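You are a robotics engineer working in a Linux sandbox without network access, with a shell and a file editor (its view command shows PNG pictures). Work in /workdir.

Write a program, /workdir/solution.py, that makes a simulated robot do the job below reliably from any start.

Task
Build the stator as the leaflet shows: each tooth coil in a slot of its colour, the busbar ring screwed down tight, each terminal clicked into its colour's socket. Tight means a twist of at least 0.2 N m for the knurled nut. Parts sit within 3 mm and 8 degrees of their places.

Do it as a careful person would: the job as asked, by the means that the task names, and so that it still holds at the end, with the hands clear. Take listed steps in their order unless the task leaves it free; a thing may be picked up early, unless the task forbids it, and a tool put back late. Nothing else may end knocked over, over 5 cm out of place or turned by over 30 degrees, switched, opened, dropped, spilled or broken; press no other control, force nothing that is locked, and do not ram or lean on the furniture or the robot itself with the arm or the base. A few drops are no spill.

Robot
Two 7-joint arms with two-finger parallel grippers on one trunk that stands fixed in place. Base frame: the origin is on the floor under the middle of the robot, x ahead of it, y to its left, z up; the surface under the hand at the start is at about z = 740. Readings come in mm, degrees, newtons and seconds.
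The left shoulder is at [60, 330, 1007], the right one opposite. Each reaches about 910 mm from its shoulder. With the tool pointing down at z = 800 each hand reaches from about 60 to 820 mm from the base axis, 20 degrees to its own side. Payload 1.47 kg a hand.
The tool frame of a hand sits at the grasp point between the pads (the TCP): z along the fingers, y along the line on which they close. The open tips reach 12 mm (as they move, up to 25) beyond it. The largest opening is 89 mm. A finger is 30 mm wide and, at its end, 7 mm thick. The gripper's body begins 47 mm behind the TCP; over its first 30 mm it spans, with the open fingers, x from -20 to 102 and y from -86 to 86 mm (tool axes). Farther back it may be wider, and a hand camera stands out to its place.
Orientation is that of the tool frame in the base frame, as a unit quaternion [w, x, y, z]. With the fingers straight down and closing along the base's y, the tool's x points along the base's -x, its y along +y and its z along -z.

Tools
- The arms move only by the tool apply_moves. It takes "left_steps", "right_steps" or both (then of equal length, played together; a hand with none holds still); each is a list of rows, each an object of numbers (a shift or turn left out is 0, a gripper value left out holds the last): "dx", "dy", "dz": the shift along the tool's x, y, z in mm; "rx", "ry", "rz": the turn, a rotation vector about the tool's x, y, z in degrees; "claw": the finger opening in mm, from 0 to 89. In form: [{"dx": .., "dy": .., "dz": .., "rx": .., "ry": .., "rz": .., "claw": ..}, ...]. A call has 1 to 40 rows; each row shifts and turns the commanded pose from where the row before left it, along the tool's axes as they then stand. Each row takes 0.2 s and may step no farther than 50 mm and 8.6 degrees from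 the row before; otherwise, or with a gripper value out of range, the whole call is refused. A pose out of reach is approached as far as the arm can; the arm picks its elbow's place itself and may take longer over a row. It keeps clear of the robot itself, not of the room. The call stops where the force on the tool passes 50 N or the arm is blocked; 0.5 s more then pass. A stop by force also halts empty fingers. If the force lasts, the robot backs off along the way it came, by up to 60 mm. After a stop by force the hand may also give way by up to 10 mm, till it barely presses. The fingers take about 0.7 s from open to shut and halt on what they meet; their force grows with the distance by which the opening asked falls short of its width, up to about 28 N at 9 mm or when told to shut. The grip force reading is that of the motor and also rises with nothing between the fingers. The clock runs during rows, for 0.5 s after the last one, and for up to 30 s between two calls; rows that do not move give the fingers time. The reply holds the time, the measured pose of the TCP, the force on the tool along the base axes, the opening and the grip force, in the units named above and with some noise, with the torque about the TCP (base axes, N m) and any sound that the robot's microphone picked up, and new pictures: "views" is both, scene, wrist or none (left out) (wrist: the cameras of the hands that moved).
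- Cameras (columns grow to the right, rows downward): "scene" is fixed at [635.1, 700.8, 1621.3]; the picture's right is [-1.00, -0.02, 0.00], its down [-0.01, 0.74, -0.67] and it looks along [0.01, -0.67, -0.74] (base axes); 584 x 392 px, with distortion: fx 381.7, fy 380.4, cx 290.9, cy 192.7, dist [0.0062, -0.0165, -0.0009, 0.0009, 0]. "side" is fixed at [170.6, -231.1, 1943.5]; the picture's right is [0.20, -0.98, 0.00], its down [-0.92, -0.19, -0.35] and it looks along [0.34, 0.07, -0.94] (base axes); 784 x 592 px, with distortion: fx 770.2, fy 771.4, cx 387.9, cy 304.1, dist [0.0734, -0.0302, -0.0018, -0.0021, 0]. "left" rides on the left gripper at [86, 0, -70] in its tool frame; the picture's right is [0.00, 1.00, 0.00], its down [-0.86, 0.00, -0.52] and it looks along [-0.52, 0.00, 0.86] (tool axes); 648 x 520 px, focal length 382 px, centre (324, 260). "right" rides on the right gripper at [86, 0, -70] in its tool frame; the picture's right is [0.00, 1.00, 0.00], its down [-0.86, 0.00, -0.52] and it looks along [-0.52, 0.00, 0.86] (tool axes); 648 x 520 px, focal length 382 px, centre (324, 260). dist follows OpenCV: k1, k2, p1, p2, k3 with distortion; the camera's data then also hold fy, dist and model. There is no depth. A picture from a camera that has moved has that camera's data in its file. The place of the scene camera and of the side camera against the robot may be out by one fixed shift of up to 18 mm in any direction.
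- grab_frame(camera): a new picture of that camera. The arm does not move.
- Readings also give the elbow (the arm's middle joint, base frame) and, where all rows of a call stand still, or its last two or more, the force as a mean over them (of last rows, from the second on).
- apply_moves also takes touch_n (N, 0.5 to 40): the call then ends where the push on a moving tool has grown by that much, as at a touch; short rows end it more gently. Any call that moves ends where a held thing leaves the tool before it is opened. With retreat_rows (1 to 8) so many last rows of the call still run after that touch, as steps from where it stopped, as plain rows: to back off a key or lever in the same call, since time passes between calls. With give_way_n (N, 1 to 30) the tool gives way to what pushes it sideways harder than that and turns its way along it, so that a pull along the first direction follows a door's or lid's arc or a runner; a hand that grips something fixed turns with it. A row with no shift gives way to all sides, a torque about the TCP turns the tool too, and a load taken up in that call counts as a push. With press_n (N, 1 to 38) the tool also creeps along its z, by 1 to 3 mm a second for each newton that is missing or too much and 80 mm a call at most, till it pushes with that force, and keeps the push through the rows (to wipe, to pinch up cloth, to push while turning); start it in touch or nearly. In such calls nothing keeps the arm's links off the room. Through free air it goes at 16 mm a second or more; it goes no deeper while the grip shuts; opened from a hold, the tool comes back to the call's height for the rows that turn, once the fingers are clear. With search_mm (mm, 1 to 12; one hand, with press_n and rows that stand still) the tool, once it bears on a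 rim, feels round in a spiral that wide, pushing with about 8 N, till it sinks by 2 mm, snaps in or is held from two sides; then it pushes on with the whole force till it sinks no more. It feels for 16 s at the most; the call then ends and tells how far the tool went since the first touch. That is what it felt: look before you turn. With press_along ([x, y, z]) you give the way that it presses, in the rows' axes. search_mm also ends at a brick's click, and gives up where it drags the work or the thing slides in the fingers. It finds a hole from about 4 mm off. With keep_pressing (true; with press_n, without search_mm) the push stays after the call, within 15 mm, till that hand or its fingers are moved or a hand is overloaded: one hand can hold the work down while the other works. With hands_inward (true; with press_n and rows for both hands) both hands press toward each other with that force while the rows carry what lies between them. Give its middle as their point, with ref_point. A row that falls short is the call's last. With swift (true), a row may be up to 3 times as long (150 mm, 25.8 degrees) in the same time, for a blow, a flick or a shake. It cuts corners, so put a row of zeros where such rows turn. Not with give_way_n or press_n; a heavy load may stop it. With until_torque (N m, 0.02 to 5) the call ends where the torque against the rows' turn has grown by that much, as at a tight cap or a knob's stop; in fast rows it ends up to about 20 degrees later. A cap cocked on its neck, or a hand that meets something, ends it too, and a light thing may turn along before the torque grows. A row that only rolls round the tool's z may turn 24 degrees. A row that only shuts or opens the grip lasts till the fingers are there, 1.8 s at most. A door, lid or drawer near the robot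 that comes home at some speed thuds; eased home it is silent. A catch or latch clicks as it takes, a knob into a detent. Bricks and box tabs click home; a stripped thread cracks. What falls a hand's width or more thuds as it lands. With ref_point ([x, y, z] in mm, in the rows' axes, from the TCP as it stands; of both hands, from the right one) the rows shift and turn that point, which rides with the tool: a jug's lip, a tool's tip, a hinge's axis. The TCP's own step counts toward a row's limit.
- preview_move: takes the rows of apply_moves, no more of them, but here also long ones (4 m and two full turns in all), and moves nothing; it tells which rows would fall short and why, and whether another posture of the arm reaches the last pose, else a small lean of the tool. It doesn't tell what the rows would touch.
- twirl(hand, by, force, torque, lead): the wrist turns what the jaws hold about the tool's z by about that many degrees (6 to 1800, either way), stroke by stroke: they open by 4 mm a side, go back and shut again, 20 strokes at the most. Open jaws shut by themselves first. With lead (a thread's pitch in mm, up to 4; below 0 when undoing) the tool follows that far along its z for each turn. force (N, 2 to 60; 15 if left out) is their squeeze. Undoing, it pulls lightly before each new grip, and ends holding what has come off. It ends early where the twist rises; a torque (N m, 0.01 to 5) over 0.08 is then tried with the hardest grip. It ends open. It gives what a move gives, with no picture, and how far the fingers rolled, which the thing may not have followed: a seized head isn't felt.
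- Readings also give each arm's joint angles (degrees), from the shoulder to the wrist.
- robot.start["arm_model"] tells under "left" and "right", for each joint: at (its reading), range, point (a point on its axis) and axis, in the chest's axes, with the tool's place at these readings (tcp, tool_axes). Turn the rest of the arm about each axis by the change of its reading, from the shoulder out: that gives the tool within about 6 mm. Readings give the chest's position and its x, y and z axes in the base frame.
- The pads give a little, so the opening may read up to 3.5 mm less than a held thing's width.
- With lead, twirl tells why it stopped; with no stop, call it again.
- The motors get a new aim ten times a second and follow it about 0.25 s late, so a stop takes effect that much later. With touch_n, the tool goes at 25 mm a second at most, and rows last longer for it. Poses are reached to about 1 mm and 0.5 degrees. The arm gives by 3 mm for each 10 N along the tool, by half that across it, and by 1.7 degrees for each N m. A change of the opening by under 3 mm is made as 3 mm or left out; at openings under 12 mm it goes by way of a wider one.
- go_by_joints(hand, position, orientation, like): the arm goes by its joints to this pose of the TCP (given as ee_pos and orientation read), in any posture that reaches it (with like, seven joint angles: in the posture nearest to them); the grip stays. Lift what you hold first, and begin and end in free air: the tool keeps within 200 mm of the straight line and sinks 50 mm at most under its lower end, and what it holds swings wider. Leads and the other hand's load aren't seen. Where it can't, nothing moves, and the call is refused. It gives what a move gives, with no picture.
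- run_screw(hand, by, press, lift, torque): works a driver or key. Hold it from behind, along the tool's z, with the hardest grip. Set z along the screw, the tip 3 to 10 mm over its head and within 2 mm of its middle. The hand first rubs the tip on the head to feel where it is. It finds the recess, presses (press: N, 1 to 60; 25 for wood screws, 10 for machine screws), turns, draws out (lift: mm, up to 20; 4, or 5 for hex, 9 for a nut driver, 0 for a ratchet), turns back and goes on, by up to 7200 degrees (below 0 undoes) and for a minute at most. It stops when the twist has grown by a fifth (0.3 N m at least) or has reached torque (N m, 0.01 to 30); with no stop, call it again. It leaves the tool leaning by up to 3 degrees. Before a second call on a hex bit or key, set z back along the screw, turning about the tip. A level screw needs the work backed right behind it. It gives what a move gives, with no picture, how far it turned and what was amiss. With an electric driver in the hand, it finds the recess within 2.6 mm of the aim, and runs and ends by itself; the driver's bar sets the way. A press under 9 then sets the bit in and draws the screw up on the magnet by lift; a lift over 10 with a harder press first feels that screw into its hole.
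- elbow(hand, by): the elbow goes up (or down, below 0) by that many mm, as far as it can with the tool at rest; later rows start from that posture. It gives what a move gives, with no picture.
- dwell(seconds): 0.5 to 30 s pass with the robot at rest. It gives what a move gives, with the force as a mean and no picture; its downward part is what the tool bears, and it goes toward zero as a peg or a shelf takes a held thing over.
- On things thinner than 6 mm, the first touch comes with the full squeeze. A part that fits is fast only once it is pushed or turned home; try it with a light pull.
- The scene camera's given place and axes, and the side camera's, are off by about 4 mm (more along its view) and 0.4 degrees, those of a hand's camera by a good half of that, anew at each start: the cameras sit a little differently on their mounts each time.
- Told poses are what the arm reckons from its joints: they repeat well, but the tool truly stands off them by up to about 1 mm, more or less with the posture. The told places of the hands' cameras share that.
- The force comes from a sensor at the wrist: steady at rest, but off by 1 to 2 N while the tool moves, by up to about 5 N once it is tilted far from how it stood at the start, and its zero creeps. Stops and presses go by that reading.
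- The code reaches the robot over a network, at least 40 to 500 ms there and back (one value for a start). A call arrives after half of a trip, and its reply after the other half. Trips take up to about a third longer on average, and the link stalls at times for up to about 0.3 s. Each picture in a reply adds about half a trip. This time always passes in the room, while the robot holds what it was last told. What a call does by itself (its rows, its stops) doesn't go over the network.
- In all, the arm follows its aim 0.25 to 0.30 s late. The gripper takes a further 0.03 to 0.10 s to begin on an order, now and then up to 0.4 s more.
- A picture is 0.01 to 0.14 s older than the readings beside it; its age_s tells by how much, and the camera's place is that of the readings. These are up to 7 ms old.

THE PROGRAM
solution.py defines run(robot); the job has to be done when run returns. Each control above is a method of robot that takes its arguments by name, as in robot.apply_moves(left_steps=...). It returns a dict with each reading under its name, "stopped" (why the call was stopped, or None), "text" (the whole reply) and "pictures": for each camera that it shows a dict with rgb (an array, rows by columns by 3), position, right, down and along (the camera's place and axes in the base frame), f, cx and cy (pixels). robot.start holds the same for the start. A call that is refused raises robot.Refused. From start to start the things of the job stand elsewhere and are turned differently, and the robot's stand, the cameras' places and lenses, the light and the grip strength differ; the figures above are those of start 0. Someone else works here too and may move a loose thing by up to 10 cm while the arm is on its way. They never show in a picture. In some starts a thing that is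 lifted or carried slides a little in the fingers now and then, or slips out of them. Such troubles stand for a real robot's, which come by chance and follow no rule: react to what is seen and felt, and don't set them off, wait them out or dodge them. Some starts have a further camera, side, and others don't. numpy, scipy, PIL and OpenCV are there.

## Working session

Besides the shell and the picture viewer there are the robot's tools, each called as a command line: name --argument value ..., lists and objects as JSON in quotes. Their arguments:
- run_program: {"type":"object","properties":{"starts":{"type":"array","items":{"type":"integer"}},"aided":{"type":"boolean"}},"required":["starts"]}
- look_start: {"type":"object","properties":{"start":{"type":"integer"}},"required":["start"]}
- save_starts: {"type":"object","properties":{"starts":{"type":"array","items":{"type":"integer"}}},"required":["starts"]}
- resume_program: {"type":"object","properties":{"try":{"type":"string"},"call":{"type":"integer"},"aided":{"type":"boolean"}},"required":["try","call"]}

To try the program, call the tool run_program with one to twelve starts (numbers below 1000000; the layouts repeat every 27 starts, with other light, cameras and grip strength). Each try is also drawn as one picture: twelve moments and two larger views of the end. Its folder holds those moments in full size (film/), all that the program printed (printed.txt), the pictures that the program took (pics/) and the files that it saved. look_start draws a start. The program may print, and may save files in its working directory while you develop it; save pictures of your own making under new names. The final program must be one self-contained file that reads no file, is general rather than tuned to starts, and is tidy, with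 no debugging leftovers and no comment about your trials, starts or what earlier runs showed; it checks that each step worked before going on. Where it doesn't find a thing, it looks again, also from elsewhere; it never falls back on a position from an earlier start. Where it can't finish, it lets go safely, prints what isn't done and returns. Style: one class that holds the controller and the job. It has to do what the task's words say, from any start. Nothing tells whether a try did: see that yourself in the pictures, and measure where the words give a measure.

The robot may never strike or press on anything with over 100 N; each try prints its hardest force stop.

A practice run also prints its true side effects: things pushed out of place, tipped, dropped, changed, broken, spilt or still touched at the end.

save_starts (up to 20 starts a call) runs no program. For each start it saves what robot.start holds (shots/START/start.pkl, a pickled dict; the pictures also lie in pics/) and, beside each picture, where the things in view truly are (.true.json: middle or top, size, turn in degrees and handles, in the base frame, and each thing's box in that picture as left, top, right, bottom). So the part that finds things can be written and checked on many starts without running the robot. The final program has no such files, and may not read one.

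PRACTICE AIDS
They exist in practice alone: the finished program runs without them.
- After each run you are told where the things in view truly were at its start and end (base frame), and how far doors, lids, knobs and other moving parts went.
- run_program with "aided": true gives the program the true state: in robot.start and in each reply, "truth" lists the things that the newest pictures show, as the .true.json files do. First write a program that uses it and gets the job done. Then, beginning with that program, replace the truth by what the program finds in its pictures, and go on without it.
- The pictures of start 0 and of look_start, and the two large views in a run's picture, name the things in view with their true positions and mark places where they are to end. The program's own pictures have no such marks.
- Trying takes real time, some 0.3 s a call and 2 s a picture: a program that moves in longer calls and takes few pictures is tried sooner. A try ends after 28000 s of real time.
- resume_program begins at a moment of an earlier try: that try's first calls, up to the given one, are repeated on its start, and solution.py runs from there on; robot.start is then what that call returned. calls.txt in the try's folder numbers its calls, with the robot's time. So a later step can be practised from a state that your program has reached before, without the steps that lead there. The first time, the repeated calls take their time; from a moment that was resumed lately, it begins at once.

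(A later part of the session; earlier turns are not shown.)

```bash
cd /workdir; ls; ls dev src; wc -l src/*.py; cat src/00_head.py
```

```text
__pycache__
dev
pics
runs
shots
solution.py
src
src_v1
src_v2
start0
tmp
dev:
__pycache__
ba.py
colstat.py
drops.py
ed.py
layouts.py
lib.py
lying_set.py
mk.sh
mont.py
off.py
pl.sh
rec.py
rect.py
slides.py
sum.py
t_close.py
t_ly2.py
t_lying.py
t_plan.py
t_plan2.py
t_see.py
t_see2.py
t_tight.py
t_why.py
tail.py
vis.py
zoom.py

src:
00_head.py
10_arm.py
20_move.py
30_see.py
40_find.py
50_plan.py
60_job.py
  146 src/00_head.py
  174 src/10_arm.py
  168 src/20_move.py
  281 src/30_see.py
  176 src/40_find.py
  219 src/50_plan.py
  332 src/60_job.py
 1496 total
"""Builds the stator: nine tooth coils, the busbar ring with its two nuts, three terminals.

Lengths are in mm and angles in degrees; a pose is a 4 x 4 matrix in the robot's base frame.
The parts are found in the pictures of the two hand cameras by drawing their known shapes over
the coloured areas. A part goes to its place in one grip where an arm can do that, and by way of
a free spot on the table where none can.
"""
import itertools
from collections import Counter
from functools import cmp_to_key
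from types import SimpleNamespace as Record

import cv2
import numpy as np
from scipy.ndimage import maximum_filter1d
from scipy.optimize import least_squares
from scipy.spatial.transform import Rotation


def shift(x=0.0, y=0.0, z=0.0):
    pose = np.eye(4)
    pose[:3, 3] = x, y, z
    return pose


def turn(x=0.0, y=0.0, z=0.0):
    """The turn by this rotation vector."""
    pose = np.eye(4)
    pose[:3, :3] = cv2.Rodrigues(np.radians([x, y, z], dtype=float))[0]
    return pose


def tool(point, yaw, pitch=0.0):
    """A hand pose: fingers down, the camera on the side of yaw, the tips swung that way by pitch."""
    return shift(*point) @ turn(z=yaw) @ turn(x=180) @ turn(y=pitch)


def apply(pose, points):
    return np.asarray(points, float) @ pose[:3, :3].T + pose[:3, 3]


def heading(vector):
    return np.degrees(np.arctan2(vector[1], vector[0]))


def pitch_of(pose):
    return np.degrees(np.arcsin(pose[2, 0]))


def angle_between(first, second):
    return np.degrees(Rotation.from_matrix(first[:3, :3].T @ second[:3, :3]).magnitude())


def circle(radius, x=0.0, y=0.0, corners=24):
    angles = np.arange(corners) * 2 * np.pi / corners
    return np.c_[x + radius * np.cos(angles), y + radius * np.sin(angles)]


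def spiral(step):
    """The points of a honeycomb, from its middle outward."""
    return np.vstack([(0, 0), circle(step, corners=6), circle(step * 1.73, corners=12)[1::2],
                      circle(step * 2, corners=6)])


def sort_of(thing):
    return thing.kind, thing.colour


def prism(outline, bottom, top, layer=None, strength=1.0):
    """A convex piece of a shape; layer is the index of its tint, None where it has no colour."""
    corners = np.array([(x, y, z) for z in (bottom, top) for x, y in outline], float)
    ink = tuple(255 * strength * (layer == index) for index in range(3))
    return Record(corners=corners, low=corners.min(0), high=corners.max(0), ink=ink)


def wedge(*edges):
    """An outline that is symmetric about the x axis, from pairs of x and half width."""
    return [(x, side * half) for x, half in edges for side in (1, -1)]


HANDS = ("left", "right")
COLOURS = ("red", "yellow", "blue")
# Hue from, hue to, usual saturation.
TINTS = {"red": (-25, 10, 0.6), "yellow": (32, 70, 0.6), "blue": (195, 250, 0.55),
         "copper": (10, 31, 0.6), "brass": (27, 65, 0.38)}
BODY_TINTS = ("red", "brass", "blue")   # brass takes in yellow

# The parts in their own frames. A coil's x points to its dovetail, the ring's y to its sockets,
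# a terminal's z to its pin. The rests are the ways in which a part lies still on the table.
SOCKET_SPACING, SOCKET_OFFSET, RING_HEIGHT = 32.0, 72.0, 12.0
COIL_HEIGHT, NUT_HEIGHT, TERMINAL_BODY, TERMINAL_LENGTH = 62.0, 14.0, 23.5, 33.5
SHAPES = {
    "coil": Record(
        middle=(0, 0, 31), radius=19, reach=36,
        pieces=[prism(wedge((-12, 10), (-2, 13), (12, 13)), 58, COIL_HEIGHT, 0),
                prism(wedge((-12, 10), (-9.7, 10.3)), 5.5, 54),
                prism(wedge((-9.7, 10.5), (-8.4, 10.5)), 0, 58, 0),
                prism(wedge((-8.4, 10), (-2, 12.3), (10.5, 12.3)), 3, 56.5, 1),
                prism(wedge((10.5, 13), (12, 13)), 0, 58, 0),
                prism(wedge((12, 3.7), (16.5, 5.3)), 0, 48, 0, 0.3),
                prism(wedge((16.5, 5.3), (17.8, 5.8)), 0, 48)],
        rests=[np.eye(4), shift(z=13) @ turn(x=90), shift(z=13) @ turn(x=-90),
               shift(z=12) @ turn(y=-90), shift(z=17.8) @ turn(y=90)]),
    "ring": Record(
        middle=(0, 20, 6), radius=112, reach=112,
        pieces=[piece for index in range(3) for x in [(index - 1) * SOCKET_SPACING] for piece in (
            prism(circle(11.25, x, SOCKET_OFFSET), RING_HEIGHT - 0.1, RING_HEIGHT, index),
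            prism(circle(3, x, SOCKET_OFFSET), RING_HEIGHT, RING_HEIGHT + 0.1))],
        rests=[np.eye(4)]),
    "nut": Record(
        middle=(0, 0, 7), radius=13, reach=15,
        pieces=[prism(circle(12.8), 0, NUT_HEIGHT, 0)],
        rests=[np.eye(4), shift(z=12.8) @ turn(y=90)]),
    "terminal": Record(
        middle=(0, 0, 16), radius=18, reach=18,
        pieces=[prism(circle(3.5), 0, 1.3, 1), prism(circle(7.5), 1.3, TERMINAL_BODY, 0),
                prism(circle(2.7), TERMINAL_BODY, TERMINAL_LENGTH - 0.5, 1)],
        rests=[shift(z=7.5) @ turn(y=90), np.eye(4)]),
}
# Points that cover the ring's underside; its far side may hang a little when it is held.
RING_COVER = np.array([(x, y, (y - 60) / 20) for x in range(-110, 111, 20) for y in range(-55, 90, 20)
                       if abs(x) < 60 or abs(y) < 20])

# The housing, whose frame lies on the table under the middle of its bore.
DOT_RADIUS, RIM_TOP = 70.3, 62.3
DOTS = np.c_[circle(DOT_RADIUS, corners=9), np.full(9, RIM_TOP)]
SLOT_RADIUS, BORE_FLOOR, PLATE_TOP = 43.0, 14.0, 10.0
STUDS, POST_TOP, STUD_TOP = ((0.0, 90.0), (0.0, -100.0)), 76.0, 104.0
RING_SEAT = shift(z=POST_TOP) @ turn(z=-90)
RING_TOP = POST_TOP + RING_HEIGHT
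THREAD_START, THREAD_PITCH = RING_TOP + 7.0, 1.0
NUT_TORQUE, CLICK_FORCE = 0.3, 21.0

NOMINAL_TABLE = 740.0
CLEAR_HEIGHT = 126.0    # over the table; nothing but the leaflet is taller
CARRY_MARGIN = 20.0     # the room that a carried part keeps from everything
CARRY_STEP = 20.0       # per row of 0.2 s
MOST_ROWS = 40
WIDE_OPEN = 89.0
SURE_MATCH = 0.62       # a part is fitted only where its drawing matches the picture this well
ARM_REACH = 641.0       # from the shoulder to the wrist, with the elbow still a little bent


class StatorBuilder:
    """The controller of both arms, and the job."""
```

```bash
cd /workdir; cat src/30_see.py
```

```text
    # ------------------------------------------------------------------ pictures

    def view_from(self, hand, reply):
        """The hand camera's picture in a reply, with how strongly each pixel has each tint."""
        picture = reply["pictures"][hand]
        rgb = cv2.GaussianBlur(picture["rgb"].astype(np.float32), (0, 0), 0.7)
        sample = rgb[::4, ::4].reshape(-1, 3)
        bright = sample.max(1)
        grey = sample[(bright > 60) & (bright < 240) & (np.ptp(sample, axis=1) < 0.25 * bright)]
        if len(grey) > 500:
            rgb /= np.median(grey / grey.mean(1, keepdims=True), 0)
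        hue = (cv2.cvtColor(rgb, cv2.COLOR_RGB2HSV)[..., 0] + 60) % 360 - 60
        saturation = np.ptp(rgb, axis=2) / (rgb.max(2) + 8)
        tints = {name: np.clip(np.minimum(hue - low, high - hue) / 4 + 0.5, 0, 1)
                 * np.clip(2 * saturation / usual - 0.5, 0, 1)
                 for name, (low, high, usual) in TINTS.items()}
        told = shift(*reply[hand + "_ee_pos"])
        told[:3, :3] = Rotation.from_matrix(
            np.array([picture["right"], picture["down"], picture["along"]]).T).as_matrix()
        view = Record(hand=hand, rgb=rgb, hue=hue, tints=tints, told=told, focal=picture["f"],
                      centre=np.array([picture["cx"], picture["cy"]]) - 0.5,
                      pose=told @ self.arms[hand].lens)
        view.tool = told @ self.arms[hand].unmount
        view.clear = self.clear_area(view, reply[hand + "_grip_width"])
        view.cores = [cv2.erode((tints[name] > 0.5).astype(np.uint8), np.ones((3, 3))) for name in BODY_TINTS]
        view.owner = np.argmin([cv2.distanceTransform(1 - core, cv2.DIST_L2, 3) for core in view.cores], 0)
        view.coloured = sum(tints.values()) > 0.5
        return view

    def clear_area(self, view, opening):
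        """The part of a picture that is off its border and not hidden by the fingers."""
        clear = np.zeros(view.hue.shape, np.uint8)
        clear[2:-2, 2:-2] = 1
        for side, profile in itertools.product((1, -1), (((-1, 1), (8, 1), (14, -8), (14, -38), (-1, -38)),
                                                         ((5, -38), (20, -38), (40, -65), (5, -65)))):
            corners = [(x, side * (opening / 2 + y), self.fingertip(opening) + z) for x in (-16, 16) for y, z in profile]
            outline = self.project(view, apply(view.tool, corners))
            cv2.fillConvexPoly(clear, cv2.convexHull(outline.astype(np.int32)), 0)
        return clear.astype(bool)

    @staticmethod
    def project(view, points, pose=None):
        pose = view.pose if pose is None else pose
        local = (points - pose[:3, 3]) @ pose[:3, :3]
        return local[..., :2] / np.maximum(local[..., 2:], 1) * view.focal + view.centre

    @staticmethod
    def unproject(view, pixels, height):
        """Where the rays through these pixels meet the level plane at this height."""
        pixels = np.atleast_2d(pixels)
        rays = np.c_[(pixels - view.centre) / view.focal, np.ones(len(pixels))] @ view.pose[:3, :3].T
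        eye = view.pose[:3, 3]
        return eye + rays * ((height - eye[2]) / np.minimum(rays[:, 2], -0.05))[:, None]

    def in_sight(self, view, points):
        columns, rows = np.round(self.project(view, points)).astype(int).T
        height, width = view.clear.shape
        return view.clear[np.clip(rows, 0, height - 1), np.clip(columns, 0, width - 1)]

    @staticmethod
    def blobs(view, mask, least=12):
        """The connected areas of a mask that are wholly in sight."""
        count, labels, stats, centres = cv2.connectedComponentsWithStats(mask.astype(np.uint8))
        cut = set(np.unique(labels[~view.clear]))
        return [Record(labels=labels, label=label, box=stats[label, :4], area=stats[label, 4],
                       pixel=centres[label])
                for label in range(1, count) if stats[label, 4] >= least and label not in cut]

    def spots(self, view, height, diameter):
        """Round coloured marks of this size, taken to lie level at this height."""
        found = []
        for colour in COLOURS:
            for blob in self.blobs(view, view.tints[colour] > 0.5):
                point, right, below = self.unproject(view, blob.pixel + [(0, 0), (1, 0), (0, 1)], height)
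                size = np.sqrt(blob.area * np.linalg.norm(np.cross(right - point, below - point)) * 4 / np.pi)
                if 0.75 < size / diameter < 1.35:
                    found.append(Record(colour=colour, pixel=blob.pixel, point=point))
        return found

    # ------------------------------------------------------------------ fitting shapes to pictures

    @staticmethod
    def tints_of(part):
        return {"ring": COLOURS, "nut": ("brass",)}.get(part.kind, (part.colour, "copper"))

    @staticmethod
    def is_round(kind, pose):
        """Whether the part looks alike from all sides as it stands."""
        return kind in ("nut", "terminal") and abs(pose[2, 2]) > 0.9

    @staticmethod
    def middle(part):
        return apply(part.pose, SHAPES[part.kind].middle)

    @staticmethod
    def corners(part):
        return apply(part.pose, np.vstack([piece.corners for piece in SHAPES[part.kind].pieces]))

    def window(self, view, part, pixels, margin):
        """A box round these pixels, with the part's tints as they show there and each one's weight.
        Copper fades at a slant, so it counts for less where little of it shows."""
        limit = np.array(view.hue.shape[::-1])
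        left, top = np.clip(pixels.min(0) - margin, 0, limit - 2).astype(int)
        right, bottom = np.clip(pixels.max(0) + margin, (left + 2, top + 2), limit).astype(int)
        area = np.s_[top:bottom, left:right]
        shown, weight = np.zeros((2, bottom - top, right - left, 3), np.float32)
        for layer, name in enumerate(self.tints_of(part)):
            shown[..., layer], weight[..., layer] = view.tints[name][area], view.clear[area]
            if name == "copper":
                weight[..., layer] *= np.clip(2 * shown[..., layer].sum() / (shown.sum() + 1e-6), 0.3, 0.8)
        return Record(view=view, area=area, corner=np.array([left, top]), shown=shown * weight, weight=weight)

    def draw(self, window, kind, pose, fine=3):
        """The tints that a part at this pose would show in a window."""
        eye = apply(np.linalg.inv(pose), window.view.pose[:3, 3])

        def far_first(first, second):
            for axis in (2, 0):
                if first.high[axis] <= second.low[axis]:
                    return -1 if eye[axis] > second.low[axis] else 1
                if second.high[axis] <= first.low[axis]:
                    return 1 if eye[axis] > first.low[axis] else -1
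            return 0

        height, width, _ = window.shown.shape
        canvas = np.zeros((height * fine, width * fine, 3), np.uint8)
        for piece in sorted(SHAPES[kind].pieces, key=cmp_to_key(far_first)):
            pixels = (self.project(window.view, apply(pose, piece.corners)) - window.corner + 0.5) * fine - 0.5
            outline = cv2.convexHull(np.round(np.clip(pixels, -9999, 9999) * 16).astype(np.int32))
            cv2.fillConvexPoly(canvas, outline, piece.ink, cv2.LINE_8, 4)
        return cv2.resize(canvas, (width, height), interpolation=cv2.INTER_AREA) * window.weight / 255

    def match(self, window, kind, pose):
        """The share of the drawn and the shown tints that agree."""
        drawn = self.draw(window, kind, pose)
        return float(np.minimum(drawn, window.shown).sum() / (np.maximum(drawn, window.shown).sum() + 1e-6))

    def fit(self, window, part, free=(0, 1, 5), axes=np.eye(4)):
        """Moves a part till its drawing matches the picture, and returns how well it then does.
        free picks from the three shifts and the three turns along the given axes."""
        frame = axes.copy()
        frame[:3, 3] = self.middle(part)
        local = np.linalg.inv(frame) @ part.pose
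        pixel = np.linalg.norm(frame[:3, 3] - window.view.pose[:3, 3]) / window.view.focal
        lever = 0.7 * SHAPES[part.kind].radius

        def pose_at(values):
            change = np.zeros(6)
            change[list(free)] = values * pixel
            return frame @ shift(*change[:3]) @ turn(*np.degrees(change[3:] / lever)) @ local

        def drawn(values, blur):
            return cv2.GaussianBlur(self.draw(window, part.kind, pose_at(values)), (0, 0), blur).ravel()

        values, unit = np.zeros(len(free)), np.eye(len(free))
        for blur in (2.0, 1.0):
            wanted = cv2.GaussianBlur(window.shown, (0, 0), blur).ravel()
            for _ in range(5):
                slopes = np.array([drawn(values + step, blur) - drawn(values - step, blur)
                                   for step in unit * 0.5 * blur]) / blur
                step = np.linalg.solve(slopes @ slopes.T + 0.02 * unit, slopes @ (wanted - drawn(values, blur)))
                values += np.clip(step, -2 * blur, 2 * blur)
                if np.abs(step).max() < 0.1 * blur:
                    break
        part.pose = pose_at(values)
        return self.match(window, part.kind, part.pose)

    def guesses(self, view, blob, kind, colour, rests, level):
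        """The part in each of these rests and turned every way, laid over a blob: the best few."""
        left, top, width, height = blob.box
        window = self.window(view, Record(kind=kind, colour=colour),
                             np.array([(left, top), (left + width, top + height)]), 6 + max(width, height) // 4)
        own = cv2.dilate((blob.labels[window.area] == blob.label).astype(np.uint8), np.ones((5, 5)))
        window.shown *= own[..., None]
        window.weight[view.coloured[window.area] & (own == 0)] = 0

        def centre_of(layers):
            moments = cv2.moments(layers.sum(2))
            return np.array([moments["m10"], moments["m01"]]) / (moments["m00"] + 1e-6) + window.corner

        found, pixel = [], centre_of(window.shown)
        spread = self.unproject(view, np.argwhere(own)[:, ::-1] + window.corner, level + 20)[:, :2]
        lengthwise = heading(np.linalg.eigh(np.cov(spread.T))[1][:, 1])
        for rest in rests:
            middle = apply(rest, SHAPES[kind].middle)
            point = self.unproject(view, pixel, level + middle[2])[0]
            yaws = [0] if self.is_round(kind, rest) else range(0, 360, 30)
            if kind == "coil" and abs(rest[2, 2]) < 0.5:
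                yaws = lengthwise - heading(rest[:3, 2]) + np.array([0, 180])
            for yaw in yaws:
                pose = shift(*point) @ turn(z=yaw) @ shift(*-middle) @ rest
                drawn = self.draw(window, kind, pose, 1)
                if 0.4 < drawn.sum() / (window.shown.sum() + 1e-6) < 2.3:
                    pose = shift(*(point - self.unproject(view, centre_of(drawn), point[2])[0])) @ pose
                    found.append(Record(kind=kind, colour=colour, pose=pose, window=window,
                                        score=self.match(window, kind, pose)))
        distinct = []
        for guess in sorted(found, key=lambda guess: -guess.score):
            if all(angle_between(guess.pose, other.pose) > 45 for other in distinct):
                distinct.append(guess)
        return distinct[:4]

    def explain(self, view, blob, kinds, level):
        """The part that a blob shows, or None. Unusual rests are tried where the usual ones fail."""
        best = None
        for rests, handicap in ((slice(0, 1), 0.0), (slice(1, None), 0.04)):
            for kind, colour in kinds:
                for guess in self.guesses(view, blob, kind, colour, SHAPES[kind].rests[rests], level):
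                    if guess.score < (best.score - 0.2 if best else 0.3):
                        break
                    free = (0, 1) if self.is_round(kind, guess.pose) else (0, 1, 5)
                    score = self.fit(guess.window, guess, free) - handicap
                    if score > (best.score if best else 0.45):
                        best = Record(kind=kind, colour=colour, pose=guess.pose, level=level, score=score)
            if best and best.score > 0.8:
                break
        if best and best.kind == "nut" and self.is_round("nut", best.pose):
            best.pose = shift(*self.hole_offset(view, best)) @ best.pose
        return best

    def hole_offset(self, view, nut):
        """From the middle of a level nut's face to the dark hole that the picture shows in it."""
        face = apply(nut.pose, np.c_[circle(8), np.full(24, NUT_HEIGHT)])
        mask = cv2.fillConvexPoly(np.zeros(view.hue.shape, np.uint8), self.project(view, face).astype(np.int32), 1)
        rows, columns = np.nonzero(mask & view.clear)
        level = view.rgb[rows, columns, 0]
        darkness = np.clip(2 - 3 * level / np.percentile(level, 60), 0, 1) if len(level) else level
        if darkness.sum() < 5:
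            return np.zeros(3)
        pixel = darkness @ np.c_[columns, rows] / darkness.sum()
        return self.unproject(view, pixel, face[:, 2].mean())[0] - face.mean(0)

    def find_ring(self, view, level):
        """The ring, from two or three of its socket discs and the copper bars beside them, or None."""
        bars = np.vstack([np.c_[circle(radius), np.full(24, RING_HEIGHT)] for radius in range(38, 56, 2)])
        for first, second in itertools.combinations(self.spots(view, level + RING_HEIGHT, 21.7), 2):
            places = [(COLOURS.index(disc.colour) - 1) * SOCKET_SPACING for disc in (first, second)]
            span = second.point - first.point
            if first.colour == second.colour or abs(np.linalg.norm(span) / (places[1] - places[0]) - 1) > 0.09:
                continue
            pose = shift(*first.point) @ turn(z=heading(span)) @ shift(-places[0], -SOCKET_OFFSET, -RING_HEIGHT)
            points = apply(pose, bars)
            columns, rows = np.round(self.project(view, points[self.in_sight(view, points)])).astype(int).T
            if len(rows) < 40 or view.tints["copper"][rows, columns].mean() > 0.08:
                ring = Record(kind="ring", colour=None, pose=pose, level=level)
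                ring.score = self.fit(self.window(view, ring, self.project(view, self.corners(ring)), 6), ring)
                if ring.score > 0.6 and (len(rows) >= 40 or ring.score > 0.85):
                    return ring
        return None

    def shows_fixture(self, view, pixel):
        """Whether the ray through a pixel meets the housing's top, a fitted part or the leaflet."""
        ray = np.vstack([self.unproject(view, pixel, self.table + height) for height in range(60, 200, 6)])
        beside, above = self.gaps(self.furniture + self.fixture(), ray)
        return ((beside < 0) & (above < 0)).any()

    def find_parts(self, view, near=None, within=np.inf):
        """The loose parts that a picture shows, or those of them that lie near a point."""
        ring = self.find_ring(view, self.table)
        found = [ring] if ring and self.is_open_ground(self.middle(ring)) else []
        for index, colour in enumerate(COLOURS):
            tint = view.tints[BODY_TINTS[index]] + view.tints["copper"] * (view.owner == index)
            for blob in self.blobs(view, cv2.morphologyEx(tint, cv2.MORPH_CLOSE, np.ones((3, 3))) > 0.5, 60):
                own = (view.cores[index] > 0) & (blob.labels == blob.label)
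                low, high = (self.unproject(view, blob.pixel, self.table + height)[0] for height in (12, 45))
                if (own.sum() < max(15, 0.06 * blob.area) or self.shows_fixture(view, blob.pixel)
                        or not (self.is_open_ground(low) or self.is_open_ground(high))
                        or near is not None and np.linalg.norm((low - near)[:2]) > within
                        or ring and self.gaps(self.outline(ring), low)[0].min() < 0):
                    continue
                kinds = [("coil", colour), ("terminal", colour)]
                if colour == "yellow":
                    hue = np.median(view.hue[own])
                    kinds = kinds * int(hue > 41) + [("nut", None)] * int(hue < 47)
                readings = [self.explain(view, blob, kinds, self.table + PLATE_TOP * on_plate)
                            for on_plate in {self.plate_gap(point) < 0 for point in (low, high)}]
                readings = [part for part in readings if part and self.is_open_ground(self.middle(part))]
                found += sorted(readings, key=lambda part: -part.score - (
                    (self.plate_gap(self.middle(part)) < -2) == (part.level > self.table)))[:1]
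        return found
```

```bash
cd /workdir; cat src/10_arm.py src/20_move.py
```

```text
    def __init__(self, robot):
        self.robot, self.reply = robot, robot.start
        self.troubles = (RuntimeError, robot.Refused)
        self.arms = {hand: self.read_arm(hand) for hand in HANDS}
        self.table = NOMINAL_TABLE
        self.housing = None
        self.slot_colours = []
        self.furniture = []     # outlines of the leaflet and the terminal holder
        self.parts = []         # the loose parts, as last seen
        self.places = []        # where each part belongs, in the leaflet's order
        self.failures = []      # the tool poses of grips that came to nothing
        self.sounds = ""        # what the microphone has picked up lately

    # ------------------------------------------------------------------ the arms' geometry

    def read_arm(self, hand):
        start = self.robot.start
        model, picture = start["arm_model"][hand], start["pictures"][hand]
        chest, tcp, camera = shift(*start["chest position"]), shift(*model["tcp"]), np.eye(4)
        for pose, axes in ((chest, start["chest axes"]), (tcp, model["tool_axes"]),
                           (camera, [picture["right"], picture["down"], picture["along"]])):
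            pose[:3, :3] = Rotation.from_matrix(np.array(axes).T).as_matrix()
        axes = np.array(model["axis"]) @ chest[:3, :3].T
        points, aim = apply(chest, model["point"]), self.measured(hand)
        unmount = np.eye(4)
        unmount[:3, :3] = camera[:3, :3].T @ (chest @ tcp)[:3, :3]
        return Record(at=np.array(model["at"]), limits=np.array(model["range"]), points=points,
                      axes=axes / np.linalg.norm(axes, axis=1)[:, None], tcp=chest @ tcp,
                      shoulder=points[0], side=np.sign(points[0, 1]), aim=aim, unmount=unmount,
                      lens=shift(*camera[:3, :3].T @ (picture["position"] - aim[:3, 3])),
                      housing=None, load=None, parked=False)

    def forward(self, hand, joints):
        """For rows of joint angles: the tool's poses, and a point on each joint's axis and that axis."""
        arm = self.arms[hand]
        poses, points, axes = np.tile(np.eye(4), (len(joints), 1, 1)), [], []
        for point, axis, change in zip(arm.points, arm.axes, np.radians(joints - arm.at).T):
            points.append(poses[:, :3, :3] @ point + poses[:, :3, 3])
            axes.append(poses[:, :3, :3] @ axis)
            step = np.tile(np.eye(4), (len(joints), 1, 1))
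            step[:, :3, :3] = Rotation.from_rotvec(change[:, None] * axis).as_matrix()
            step[:, :3, 3] = point - step[:, :3, :3] @ point
            poses = poses @ step
        return poses @ arm.tcp, np.stack(points, 1), np.stack(axes, 1)

    def inverse(self, hand, poses, like=None):
        """Elbow-up joint angles for these poses, and a cost for each: infinite where out of reach."""
        arm = self.arms[hand]
        if like is None:
            wrists = poses[:, :3, 3] - 247 * poses[:, :3, 2] - arm.shoulder
            joints = np.tile([0.0, 15, 0, 100, 0, 65, 0], (len(poses), 1))
            joints[:, 0] = heading(wrists.T) * arm.axes[0, 2]
            now, _, axes = self.forward(hand, joints)
            offsets = Rotation.from_matrix(now[:, :3, :3].transpose(0, 2, 1) @ poses[:, :3, :3]).as_quat()
            sense = np.sign(axes[0, 6] @ now[0, :3, 2])
            joints[:, 6] = sense * np.degrees(2 * np.arctan2(offsets[:, 2], offsets[:, 3]))
        else:
            joints = np.array(like, float)
            joints[:, 2] = 0
        moving = [0, 1, 3, 4, 5, 6]
        for _ in range(16):
            now, points, axes = self.forward(hand, joints)
            spin = Rotation.from_matrix(poses[:, :3, :3] @ now[:, :3, :3].transpose(0, 2, 1)).as_rotvec()
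            error = np.c_[poses[:, :3, 3] - now[:, :3, 3], 200 * spin]
            slopes = np.concatenate([np.cross(axes, now[:, None, :3, 3] - points), 200 * axes], 2)[:, moving]
            step = np.degrees(np.linalg.solve(slopes @ slopes.transpose(0, 2, 1) + 30 * np.eye(6),
                                              slopes @ error[..., None])[..., 0])
            joints[:, moving] += step * np.minimum(1, 20 / (np.abs(step).max(1, keepdims=True) + 1e-9))
        if like is None:
            joints[:, 6] = (joints[:, 6] + 180) % 360 - 180
        spare = np.minimum(joints - arm.limits[:, 0], arm.limits[:, 1] - joints).min(1)
        slack = ARM_REACH - np.linalg.norm(points[:, 5] - arm.shoulder, axis=1)
        reached = ((np.linalg.norm(error, axis=1) < 0.5) & (spare > 6) & (slack > 0) & (joints[:, 5] > 12)
                   & (joints[:, 1] > -60) & (np.abs(joints[:, 4]) < 110) & (points[:, 5:, 0].min(1) > 200))
        cost = (np.maximum(0, 1 - spare / 25) + np.maximum(0, 1 - slack / 20)
                + np.maximum(0, 1 - joints[:, 5] / 35) + np.abs(joints[:, 6]) / 400)
        return joints, np.where(reached, cost, np.inf)

    @staticmethod
    def fingertip(opening):
        """How far the fingertips reach past the tool's grasp point."""
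        return np.sqrt(55.0 ** 2 - (opening / 2 - 8.93) ** 2) - 30.04

    def finger_points(self, *openings):
        """Points on the fingers' edges in the tool's frame, at each of these openings."""
        return np.array([(x, side * (opening / 2 + y), self.fingertip(opening) - back)
                         for opening in openings for side in (1, -1) for y, back, span in (
                             (0, 0, 5), (7, 0, 5), (12.5, 8, 5), (0, 9, 2), (7, 9, 2), (0, 18, 2),
                             (12.5, 18, 3), (0, 28, 2), (12.5, 28, 3))
                         for x in np.linspace(-15, 15, span)])

    def hand_balls(self, *openings):
        """Balls (x, y, z, radius) in the tool's frame that together cover the hand and its camera."""
        half = max(openings) / 2
        balls = [(0, side * y, z, radius) for side in (1, -1) for y, z, radius in (
            (half + 12, -22, 17), (half + 20, -42, 18), (34, -66, 24), (20, -110, 38))]
        balls += [(0, 0, -70, 25), (-41, 0, -90, 20), (-41, 0, -110, 20), (50, 0, -76, 20),
                  (84, 0, -72, 25), (0, 0, -160, 52), (0, 0, -205, 52), (0, 0, -250, 55)]
        fingers = self.finger_points(*openings)
        return np.vstack([np.c_[fingers, np.zeros(len(fingers))], balls])

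    # ------------------------------------------------------------------ what is in the way

    @staticmethod
    def block(pose, half_x, half_y, radius, top):
        """An obstacle that stands on the table: a rectangle round a pose, grown by a radius."""
        return [pose[0, 3], pose[1, 3], np.radians(heading(pose[:3, 0])), half_x, half_y, radius, top]

    def outline(self, part, margin=3.0):
        top = self.corners(part)[:, 2].max() + margin / 3
        if part.kind == "ring":
            return [self.block(part.pose, 0, 0, 58 + margin, top),
                    self.block(part.pose @ shift(5), 95, 0, 13 + margin, top),
                    self.block(part.pose @ shift(0, 68), 46, 18, margin, top)]
        points = self.corners(part)[:, :2].astype(np.float32)
        centre, (length, width), yaw = cv2.minAreaRect(points)
        if self.is_round(part.kind, part.pose):
            return [self.block(shift(*centre), 0, 0, length / 2 + margin, top)]
        return [self.block(shift(*centre) @ turn(z=yaw), length / 2, width / 2, margin, top)]

    def fixture(self, finished=False):
        """The outlines of the housing, its plate first, and of what is fitted so far or in the end."""
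        housing, level = self.housing, self.table
        rows = [self.block(housing @ shift(0, -4), 104, 121, 2, level + PLATE_TOP),
                self.block(housing, 102, 10, 3, level + 22),
                self.block(housing, 0, 0, 80, level + RIM_TOP + 1),
                self.block(housing, 0, 0, 57, level + POST_TOP)]
        for stud in STUDS:
            rows += [self.block(housing @ shift(*stud), 0, 0, 11, level + POST_TOP),
                     self.block(housing @ shift(*stud), 0, 0, 6, level + STUD_TOP + 2)]
        for place in self.places:
            if (finished or place.filled) and place.kind != "coil":
                rows += self.outline(Record(kind=place.kind, pose=housing @ place.pose), 1.0)
        return rows

    def obstacles(self, without=None, finished=False):
        rows = self.furniture + (self.fixture(finished) if self.housing is not None else [])
        return rows + [row for part in self.parts if part is not without for row in self.outline(part)]

    @staticmethod
    def gaps(rows, points):
        """How far each point lies beside each obstacle (below zero: within it), and how far over it."""
        x, y, yaw, half_x, half_y, radius, top = np.array(rows, float).reshape(-1, 7).T
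        east, north = points[..., :1] - x, points[..., 1:2] - y
        along = np.abs(east * np.cos(yaw) + north * np.sin(yaw)) - half_x
        across = np.abs(north * np.cos(yaw) - east * np.sin(yaw)) - half_y
        beside = np.hypot(np.maximum(along, 0), np.maximum(across, 0)) + np.minimum(np.maximum(along, across), 0)
        return beside - radius, points[..., 2:] - top

    def clearance(self, poses, balls, rows, floor):
        """For each tool pose, the least room that these balls keep from the obstacles and a floor."""
        centres = np.einsum("nij,bj->nbi", poses[:, :3, :3], balls[:, :3]) + poses[:, None, :3, 3]
        beside, above = self.gaps(rows, centres)
        room = np.where((beside > 0) & (above > 0), np.hypot(beside, above), np.maximum(beside, above))
        return (np.minimum(room.min(2, initial=np.inf), centres[..., 2] - floor) - balls[:, 3]).min(1)

    def lack_of_room(self, poses, balls, rows):
        """By how much each tool pose is too low for these balls to pass the obstacles and the table."""
        centres = np.einsum("nij,bj->nbi", poses[:, :3, :3], balls[:, :3]) + poses[:, None, :3, 3]
        beside, above = self.gaps(rows, centres)
        radii = balls[:, 3] + CARRY_MARGIN
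        squares = radii[:, None] ** 2 - np.maximum(beside, 0) ** 2
        lacks = np.where(squares > 0, np.sqrt(np.abs(squares)) - above, -np.inf).max(2)
        return np.maximum(lacks, self.table + radii - centres[..., 2]).max(1)

    def plate_gap(self, point):
        return self.gaps(self.fixture()[:1], point)[0][0]

    def is_open_ground(self, point):
        """Whether a point lies on the bench or the plate, off the housing and the furniture."""
        rows = self.furniture + self.fixture()[2:3]
        return (abs(point[1] - self.housing[1, 3]) < 645 and 200 < point[0] < 1000
                and self.gaps(rows, point)[0].min() > -3)

    # ------------------------------------------------------------------ moving

    def measured(self, hand):
        pose = shift(*self.reply[hand + "_ee_pos"])
        pose[:3, :3] = Rotation.from_quat(np.roll(self.reply[hand + "_orientation"], -1)).as_matrix()
        return pose

    def opening(self, hand):
        return self.reply[hand + "_grip_width"]

    def take_reply(self, hand, reply):
        """Keeps a reply, and tells whether the call ran to its end."""
        self.reply, self.arms[hand].parked = reply, False
        self.sounds += str(reply.get("heard") or "")
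        return not reply["stopped"]

    def check_load(self, hand):
        arm = self.arms[hand]
        if arm.load and (self.opening(hand) < 3 or "left the tool" in (self.reply["stopped"] or "")):
            kind, arm.load = arm.load.kind, None
            raise RuntimeError(f"the {kind} slipped out of the fingers")

    def play(self, hand, rows, **options):
        return self.take_reply(hand, self.robot.apply_moves(**{hand + "_steps": rows}, **options))

    @staticmethod
    def rows_between(start, goal, step):
        """The rows that lead straight from one tool pose to another."""
        way = goal[:3, 3] - start[:3, 3]
        spin = Rotation.from_matrix(start[:3, :3].T @ goal[:3, :3]).as_rotvec(degrees=True)
        count = int(min(MOST_ROWS, max(1, np.ceil(np.linalg.norm(way) / step), np.ceil(np.linalg.norm(spin) / 7))))
        return [dict(zip(("dx", "dy", "dz", "rx", "ry", "rz"), map(float, np.r_[
            (start @ turn(*spin * index / count))[:3, :3].T @ way, spin] / count))) for index in range(count)]

    def line(self, hand, goal, step=30.0, claw=None, touch=None):
        """Moves the tool straight to a pose. With touch, tells whether it got there without one."""
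        arm = self.arms[hand]
        start, way = arm.aim, goal[:3, 3] - arm.aim[:3, 3]
        rows = self.rows_between(start, goal, step)
        if claw is not None:
            rows[0]["claw"] = float(claw)
        arrived = self.play(hand, rows, **({"touch_n": touch} if touch else {}))
        if arrived:
            arm.aim = goal
        elif "on the row's line" in self.reply["stopped"]:
            share = (self.measured(hand)[:3, 3] - start[:3, 3]) @ way / (way @ way + 1e-9)
            arm.aim = shift(*way * (share - 1)) @ goal
        else:
            arm.aim = self.measured(hand)
        self.check_load(hand)
        if not arrived and not touch:
            raise RuntimeError(f"the {hand} hand was stopped on its way")
        return arrived

    def rise(self, hand, height, **options):
        return self.line(hand, shift(z=height) @ self.arms[hand].aim, **options)

    def lower(self, hand, goal, touch=4.0, step=4.0):
        """Goes gently to a pose till something is felt; returns by how much the tool ends over it."""
        self.line(hand, goal, step=step, touch=touch)
        return self.measured(hand)[2, 3] - goal[2, 3]

    def hold_still(self, hand, row, **options):
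        if not self.play(hand, [row], **options):
            self.arms[hand].aim = self.measured(hand)
        self.check_load(hand)

    def set_claw(self, hand, opening):
        self.hold_still(hand, {"claw": float(min(opening, WIDE_OPEN))})

    def carried_balls(self, hand):
        """Balls in the tool's frame that cover the hand and what it holds."""
        balls, load = self.hand_balls(self.opening(hand)), self.arms[hand].load
        if load:
            points = (RING_COVER if load.kind == "ring"
                      else self.corners(Record(kind=load.kind, pose=np.eye(4)))[::3])
            balls = np.vstack([balls, np.c_[apply(np.linalg.inv(load.grip), points), np.zeros(len(points))]])
        return balls

    def rise_clear(self, hand):
        """Lifts the hand, with whatever it holds, to the clear height."""
        height = -self.clearance(self.arms[hand].aim[None], self.carried_balls(hand), [], self.table + CLEAR_HEIGHT)[0]
        if height > 1:
            self.rise(hand, height)

    def route(self, hand, start, end, depth=3):
        """Postures that lead from one to another with the hand kept at the clear height."""
        path = np.linspace(start, end, 13)
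        poses = self.forward(hand, path)[0]
        room = self.clearance(poses, self.carried_balls(hand), self.furniture, self.table + CLEAR_HEIGHT)
        lack = max(0, min(room[0], room[-1], 0) - room.min())
        if depth == 0 or lack < 3 and np.abs(end - start).max() < 100:
            return [end]
        joints, cost = self.inverse(hand, (shift(z=lack + 10) @ poses[6])[None], path[6:7])
        middle = joints[0] if np.isfinite(cost[0]) else path[6] - (0, 3 + lack / 8, 0, 0, 0, 0, 0)
        return self.route(hand, start, middle, depth - 1) + self.route(hand, middle, end, depth - 1)

    def swing(self, hand, joints, depth=2):
        """Goes to a posture by the joints, in halves where the whole way is refused."""
        arm = self.arms[hand]
        pose = self.forward(hand, joints[None])[0][0]
        try:
            arrived = self.take_reply(hand, self.robot.go_by_joints(
                hand=hand, position=pose[:3, 3].tolist(), like=joints.tolist(),
                orientation=np.roll(Rotation.from_matrix(pose[:3, :3]).as_quat(), 1).tolist()))
        except self.robot.Refused:
            if depth == 0:
                raise
            self.swing(hand, (joints + self.reply[hand + "_joint angles"]) / 2, depth - 1)
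            return self.swing(hand, joints, depth - 1)
        arm.aim = pose if arrived else self.measured(hand)
        self.check_load(hand)
        if not arrived:
            raise RuntimeError(f"the {hand} arm was stopped on its way")

    def reaches(self, hand, *poses):
        return np.isfinite(self.inverse(hand, np.array(poses))[1]).all()

    def travel(self, hand, goal):
        """Brings the hand through free air to a pose at the clear height or over it."""
        joints, cost = self.inverse(hand, goal[None])
        if np.isinf(cost[0]):
            raise RuntimeError(f"a pose is out of the {hand} arm's reach")
        self.rise_clear(hand)
        for posture in self.route(hand, np.array(self.reply[hand + "_joint angles"]), joints[0]):
            self.swing(hand, posture)

    def low_way(self, hand, goal):
        """Poses that lead from where the hand is to over a goal. They climb as late and sink as
        soon as what stands on the way allows."""
        arm = self.arms[hand]
        start = self.inverse(hand, arm.aim[None], [self.reply[hand + "_joint angles"]])[0][0]
        end = self.inverse(hand, shift(z=40) @ goal[None])[0][0]
        poses = self.forward(hand, np.linspace(start, end, 9))[0]
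        count = max(np.linalg.norm(np.diff(poses[:, :2, 3], axis=0), axis=1).max() / CARRY_STEP,
                    max(map(angle_between, poses, poses[1:])) / 6) * 8
        path = np.linspace(start, end, int(count) + 2)
        poses = self.forward(hand, path)[0]
        poses[0], poses[-1] = arm.aim, goal
        heights = poses[:, 2, 3] + self.lack_of_room(poses, self.carried_balls(hand), self.obstacles())
        heights[[0, -1]] = np.maximum(heights[[0, -1]], poses[[0, -1], 2, 3])
        heights = maximum_filter1d(heights, 3)
        poses[:, 2, 3] = np.minimum(np.maximum.accumulate(heights), np.maximum.accumulate(heights[::-1])[::-1])
        return poses

    def carry(self, hand, goal):
        """Brings the held part over a tool pose, slowly and low: if it slips, it does not go far."""
        arm = self.arms[hand]
        way = [arm.aim, *self.low_way(hand, goal)]
        rows = [row for start, end in zip(way, way[1:]) for row in self.rows_between(start, end, 1.2 * CARRY_STEP)]
        for first in range(0, len(rows), MOST_ROWS):
            if not self.play(hand, rows[first:first + MOST_ROWS]):
                arm.aim = self.measured(hand)
                self.check_load(hand)
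                raise RuntimeError(f"the {hand} hand was stopped on its way")
        arm.aim = way[-1]
        self.check_load(hand)

    def park(self, hand):
        arm = self.arms[hand]
        if not arm.parked:
            self.travel(hand, tool(arm.shoulder + (320, 230 * arm.side, 80), 35 * arm.side))
            arm.parked = True

    def work_with(self, hand):
        """Takes the other arm out of the way."""
        self.park(HANDS[1 - HANDS.index(hand)])
```

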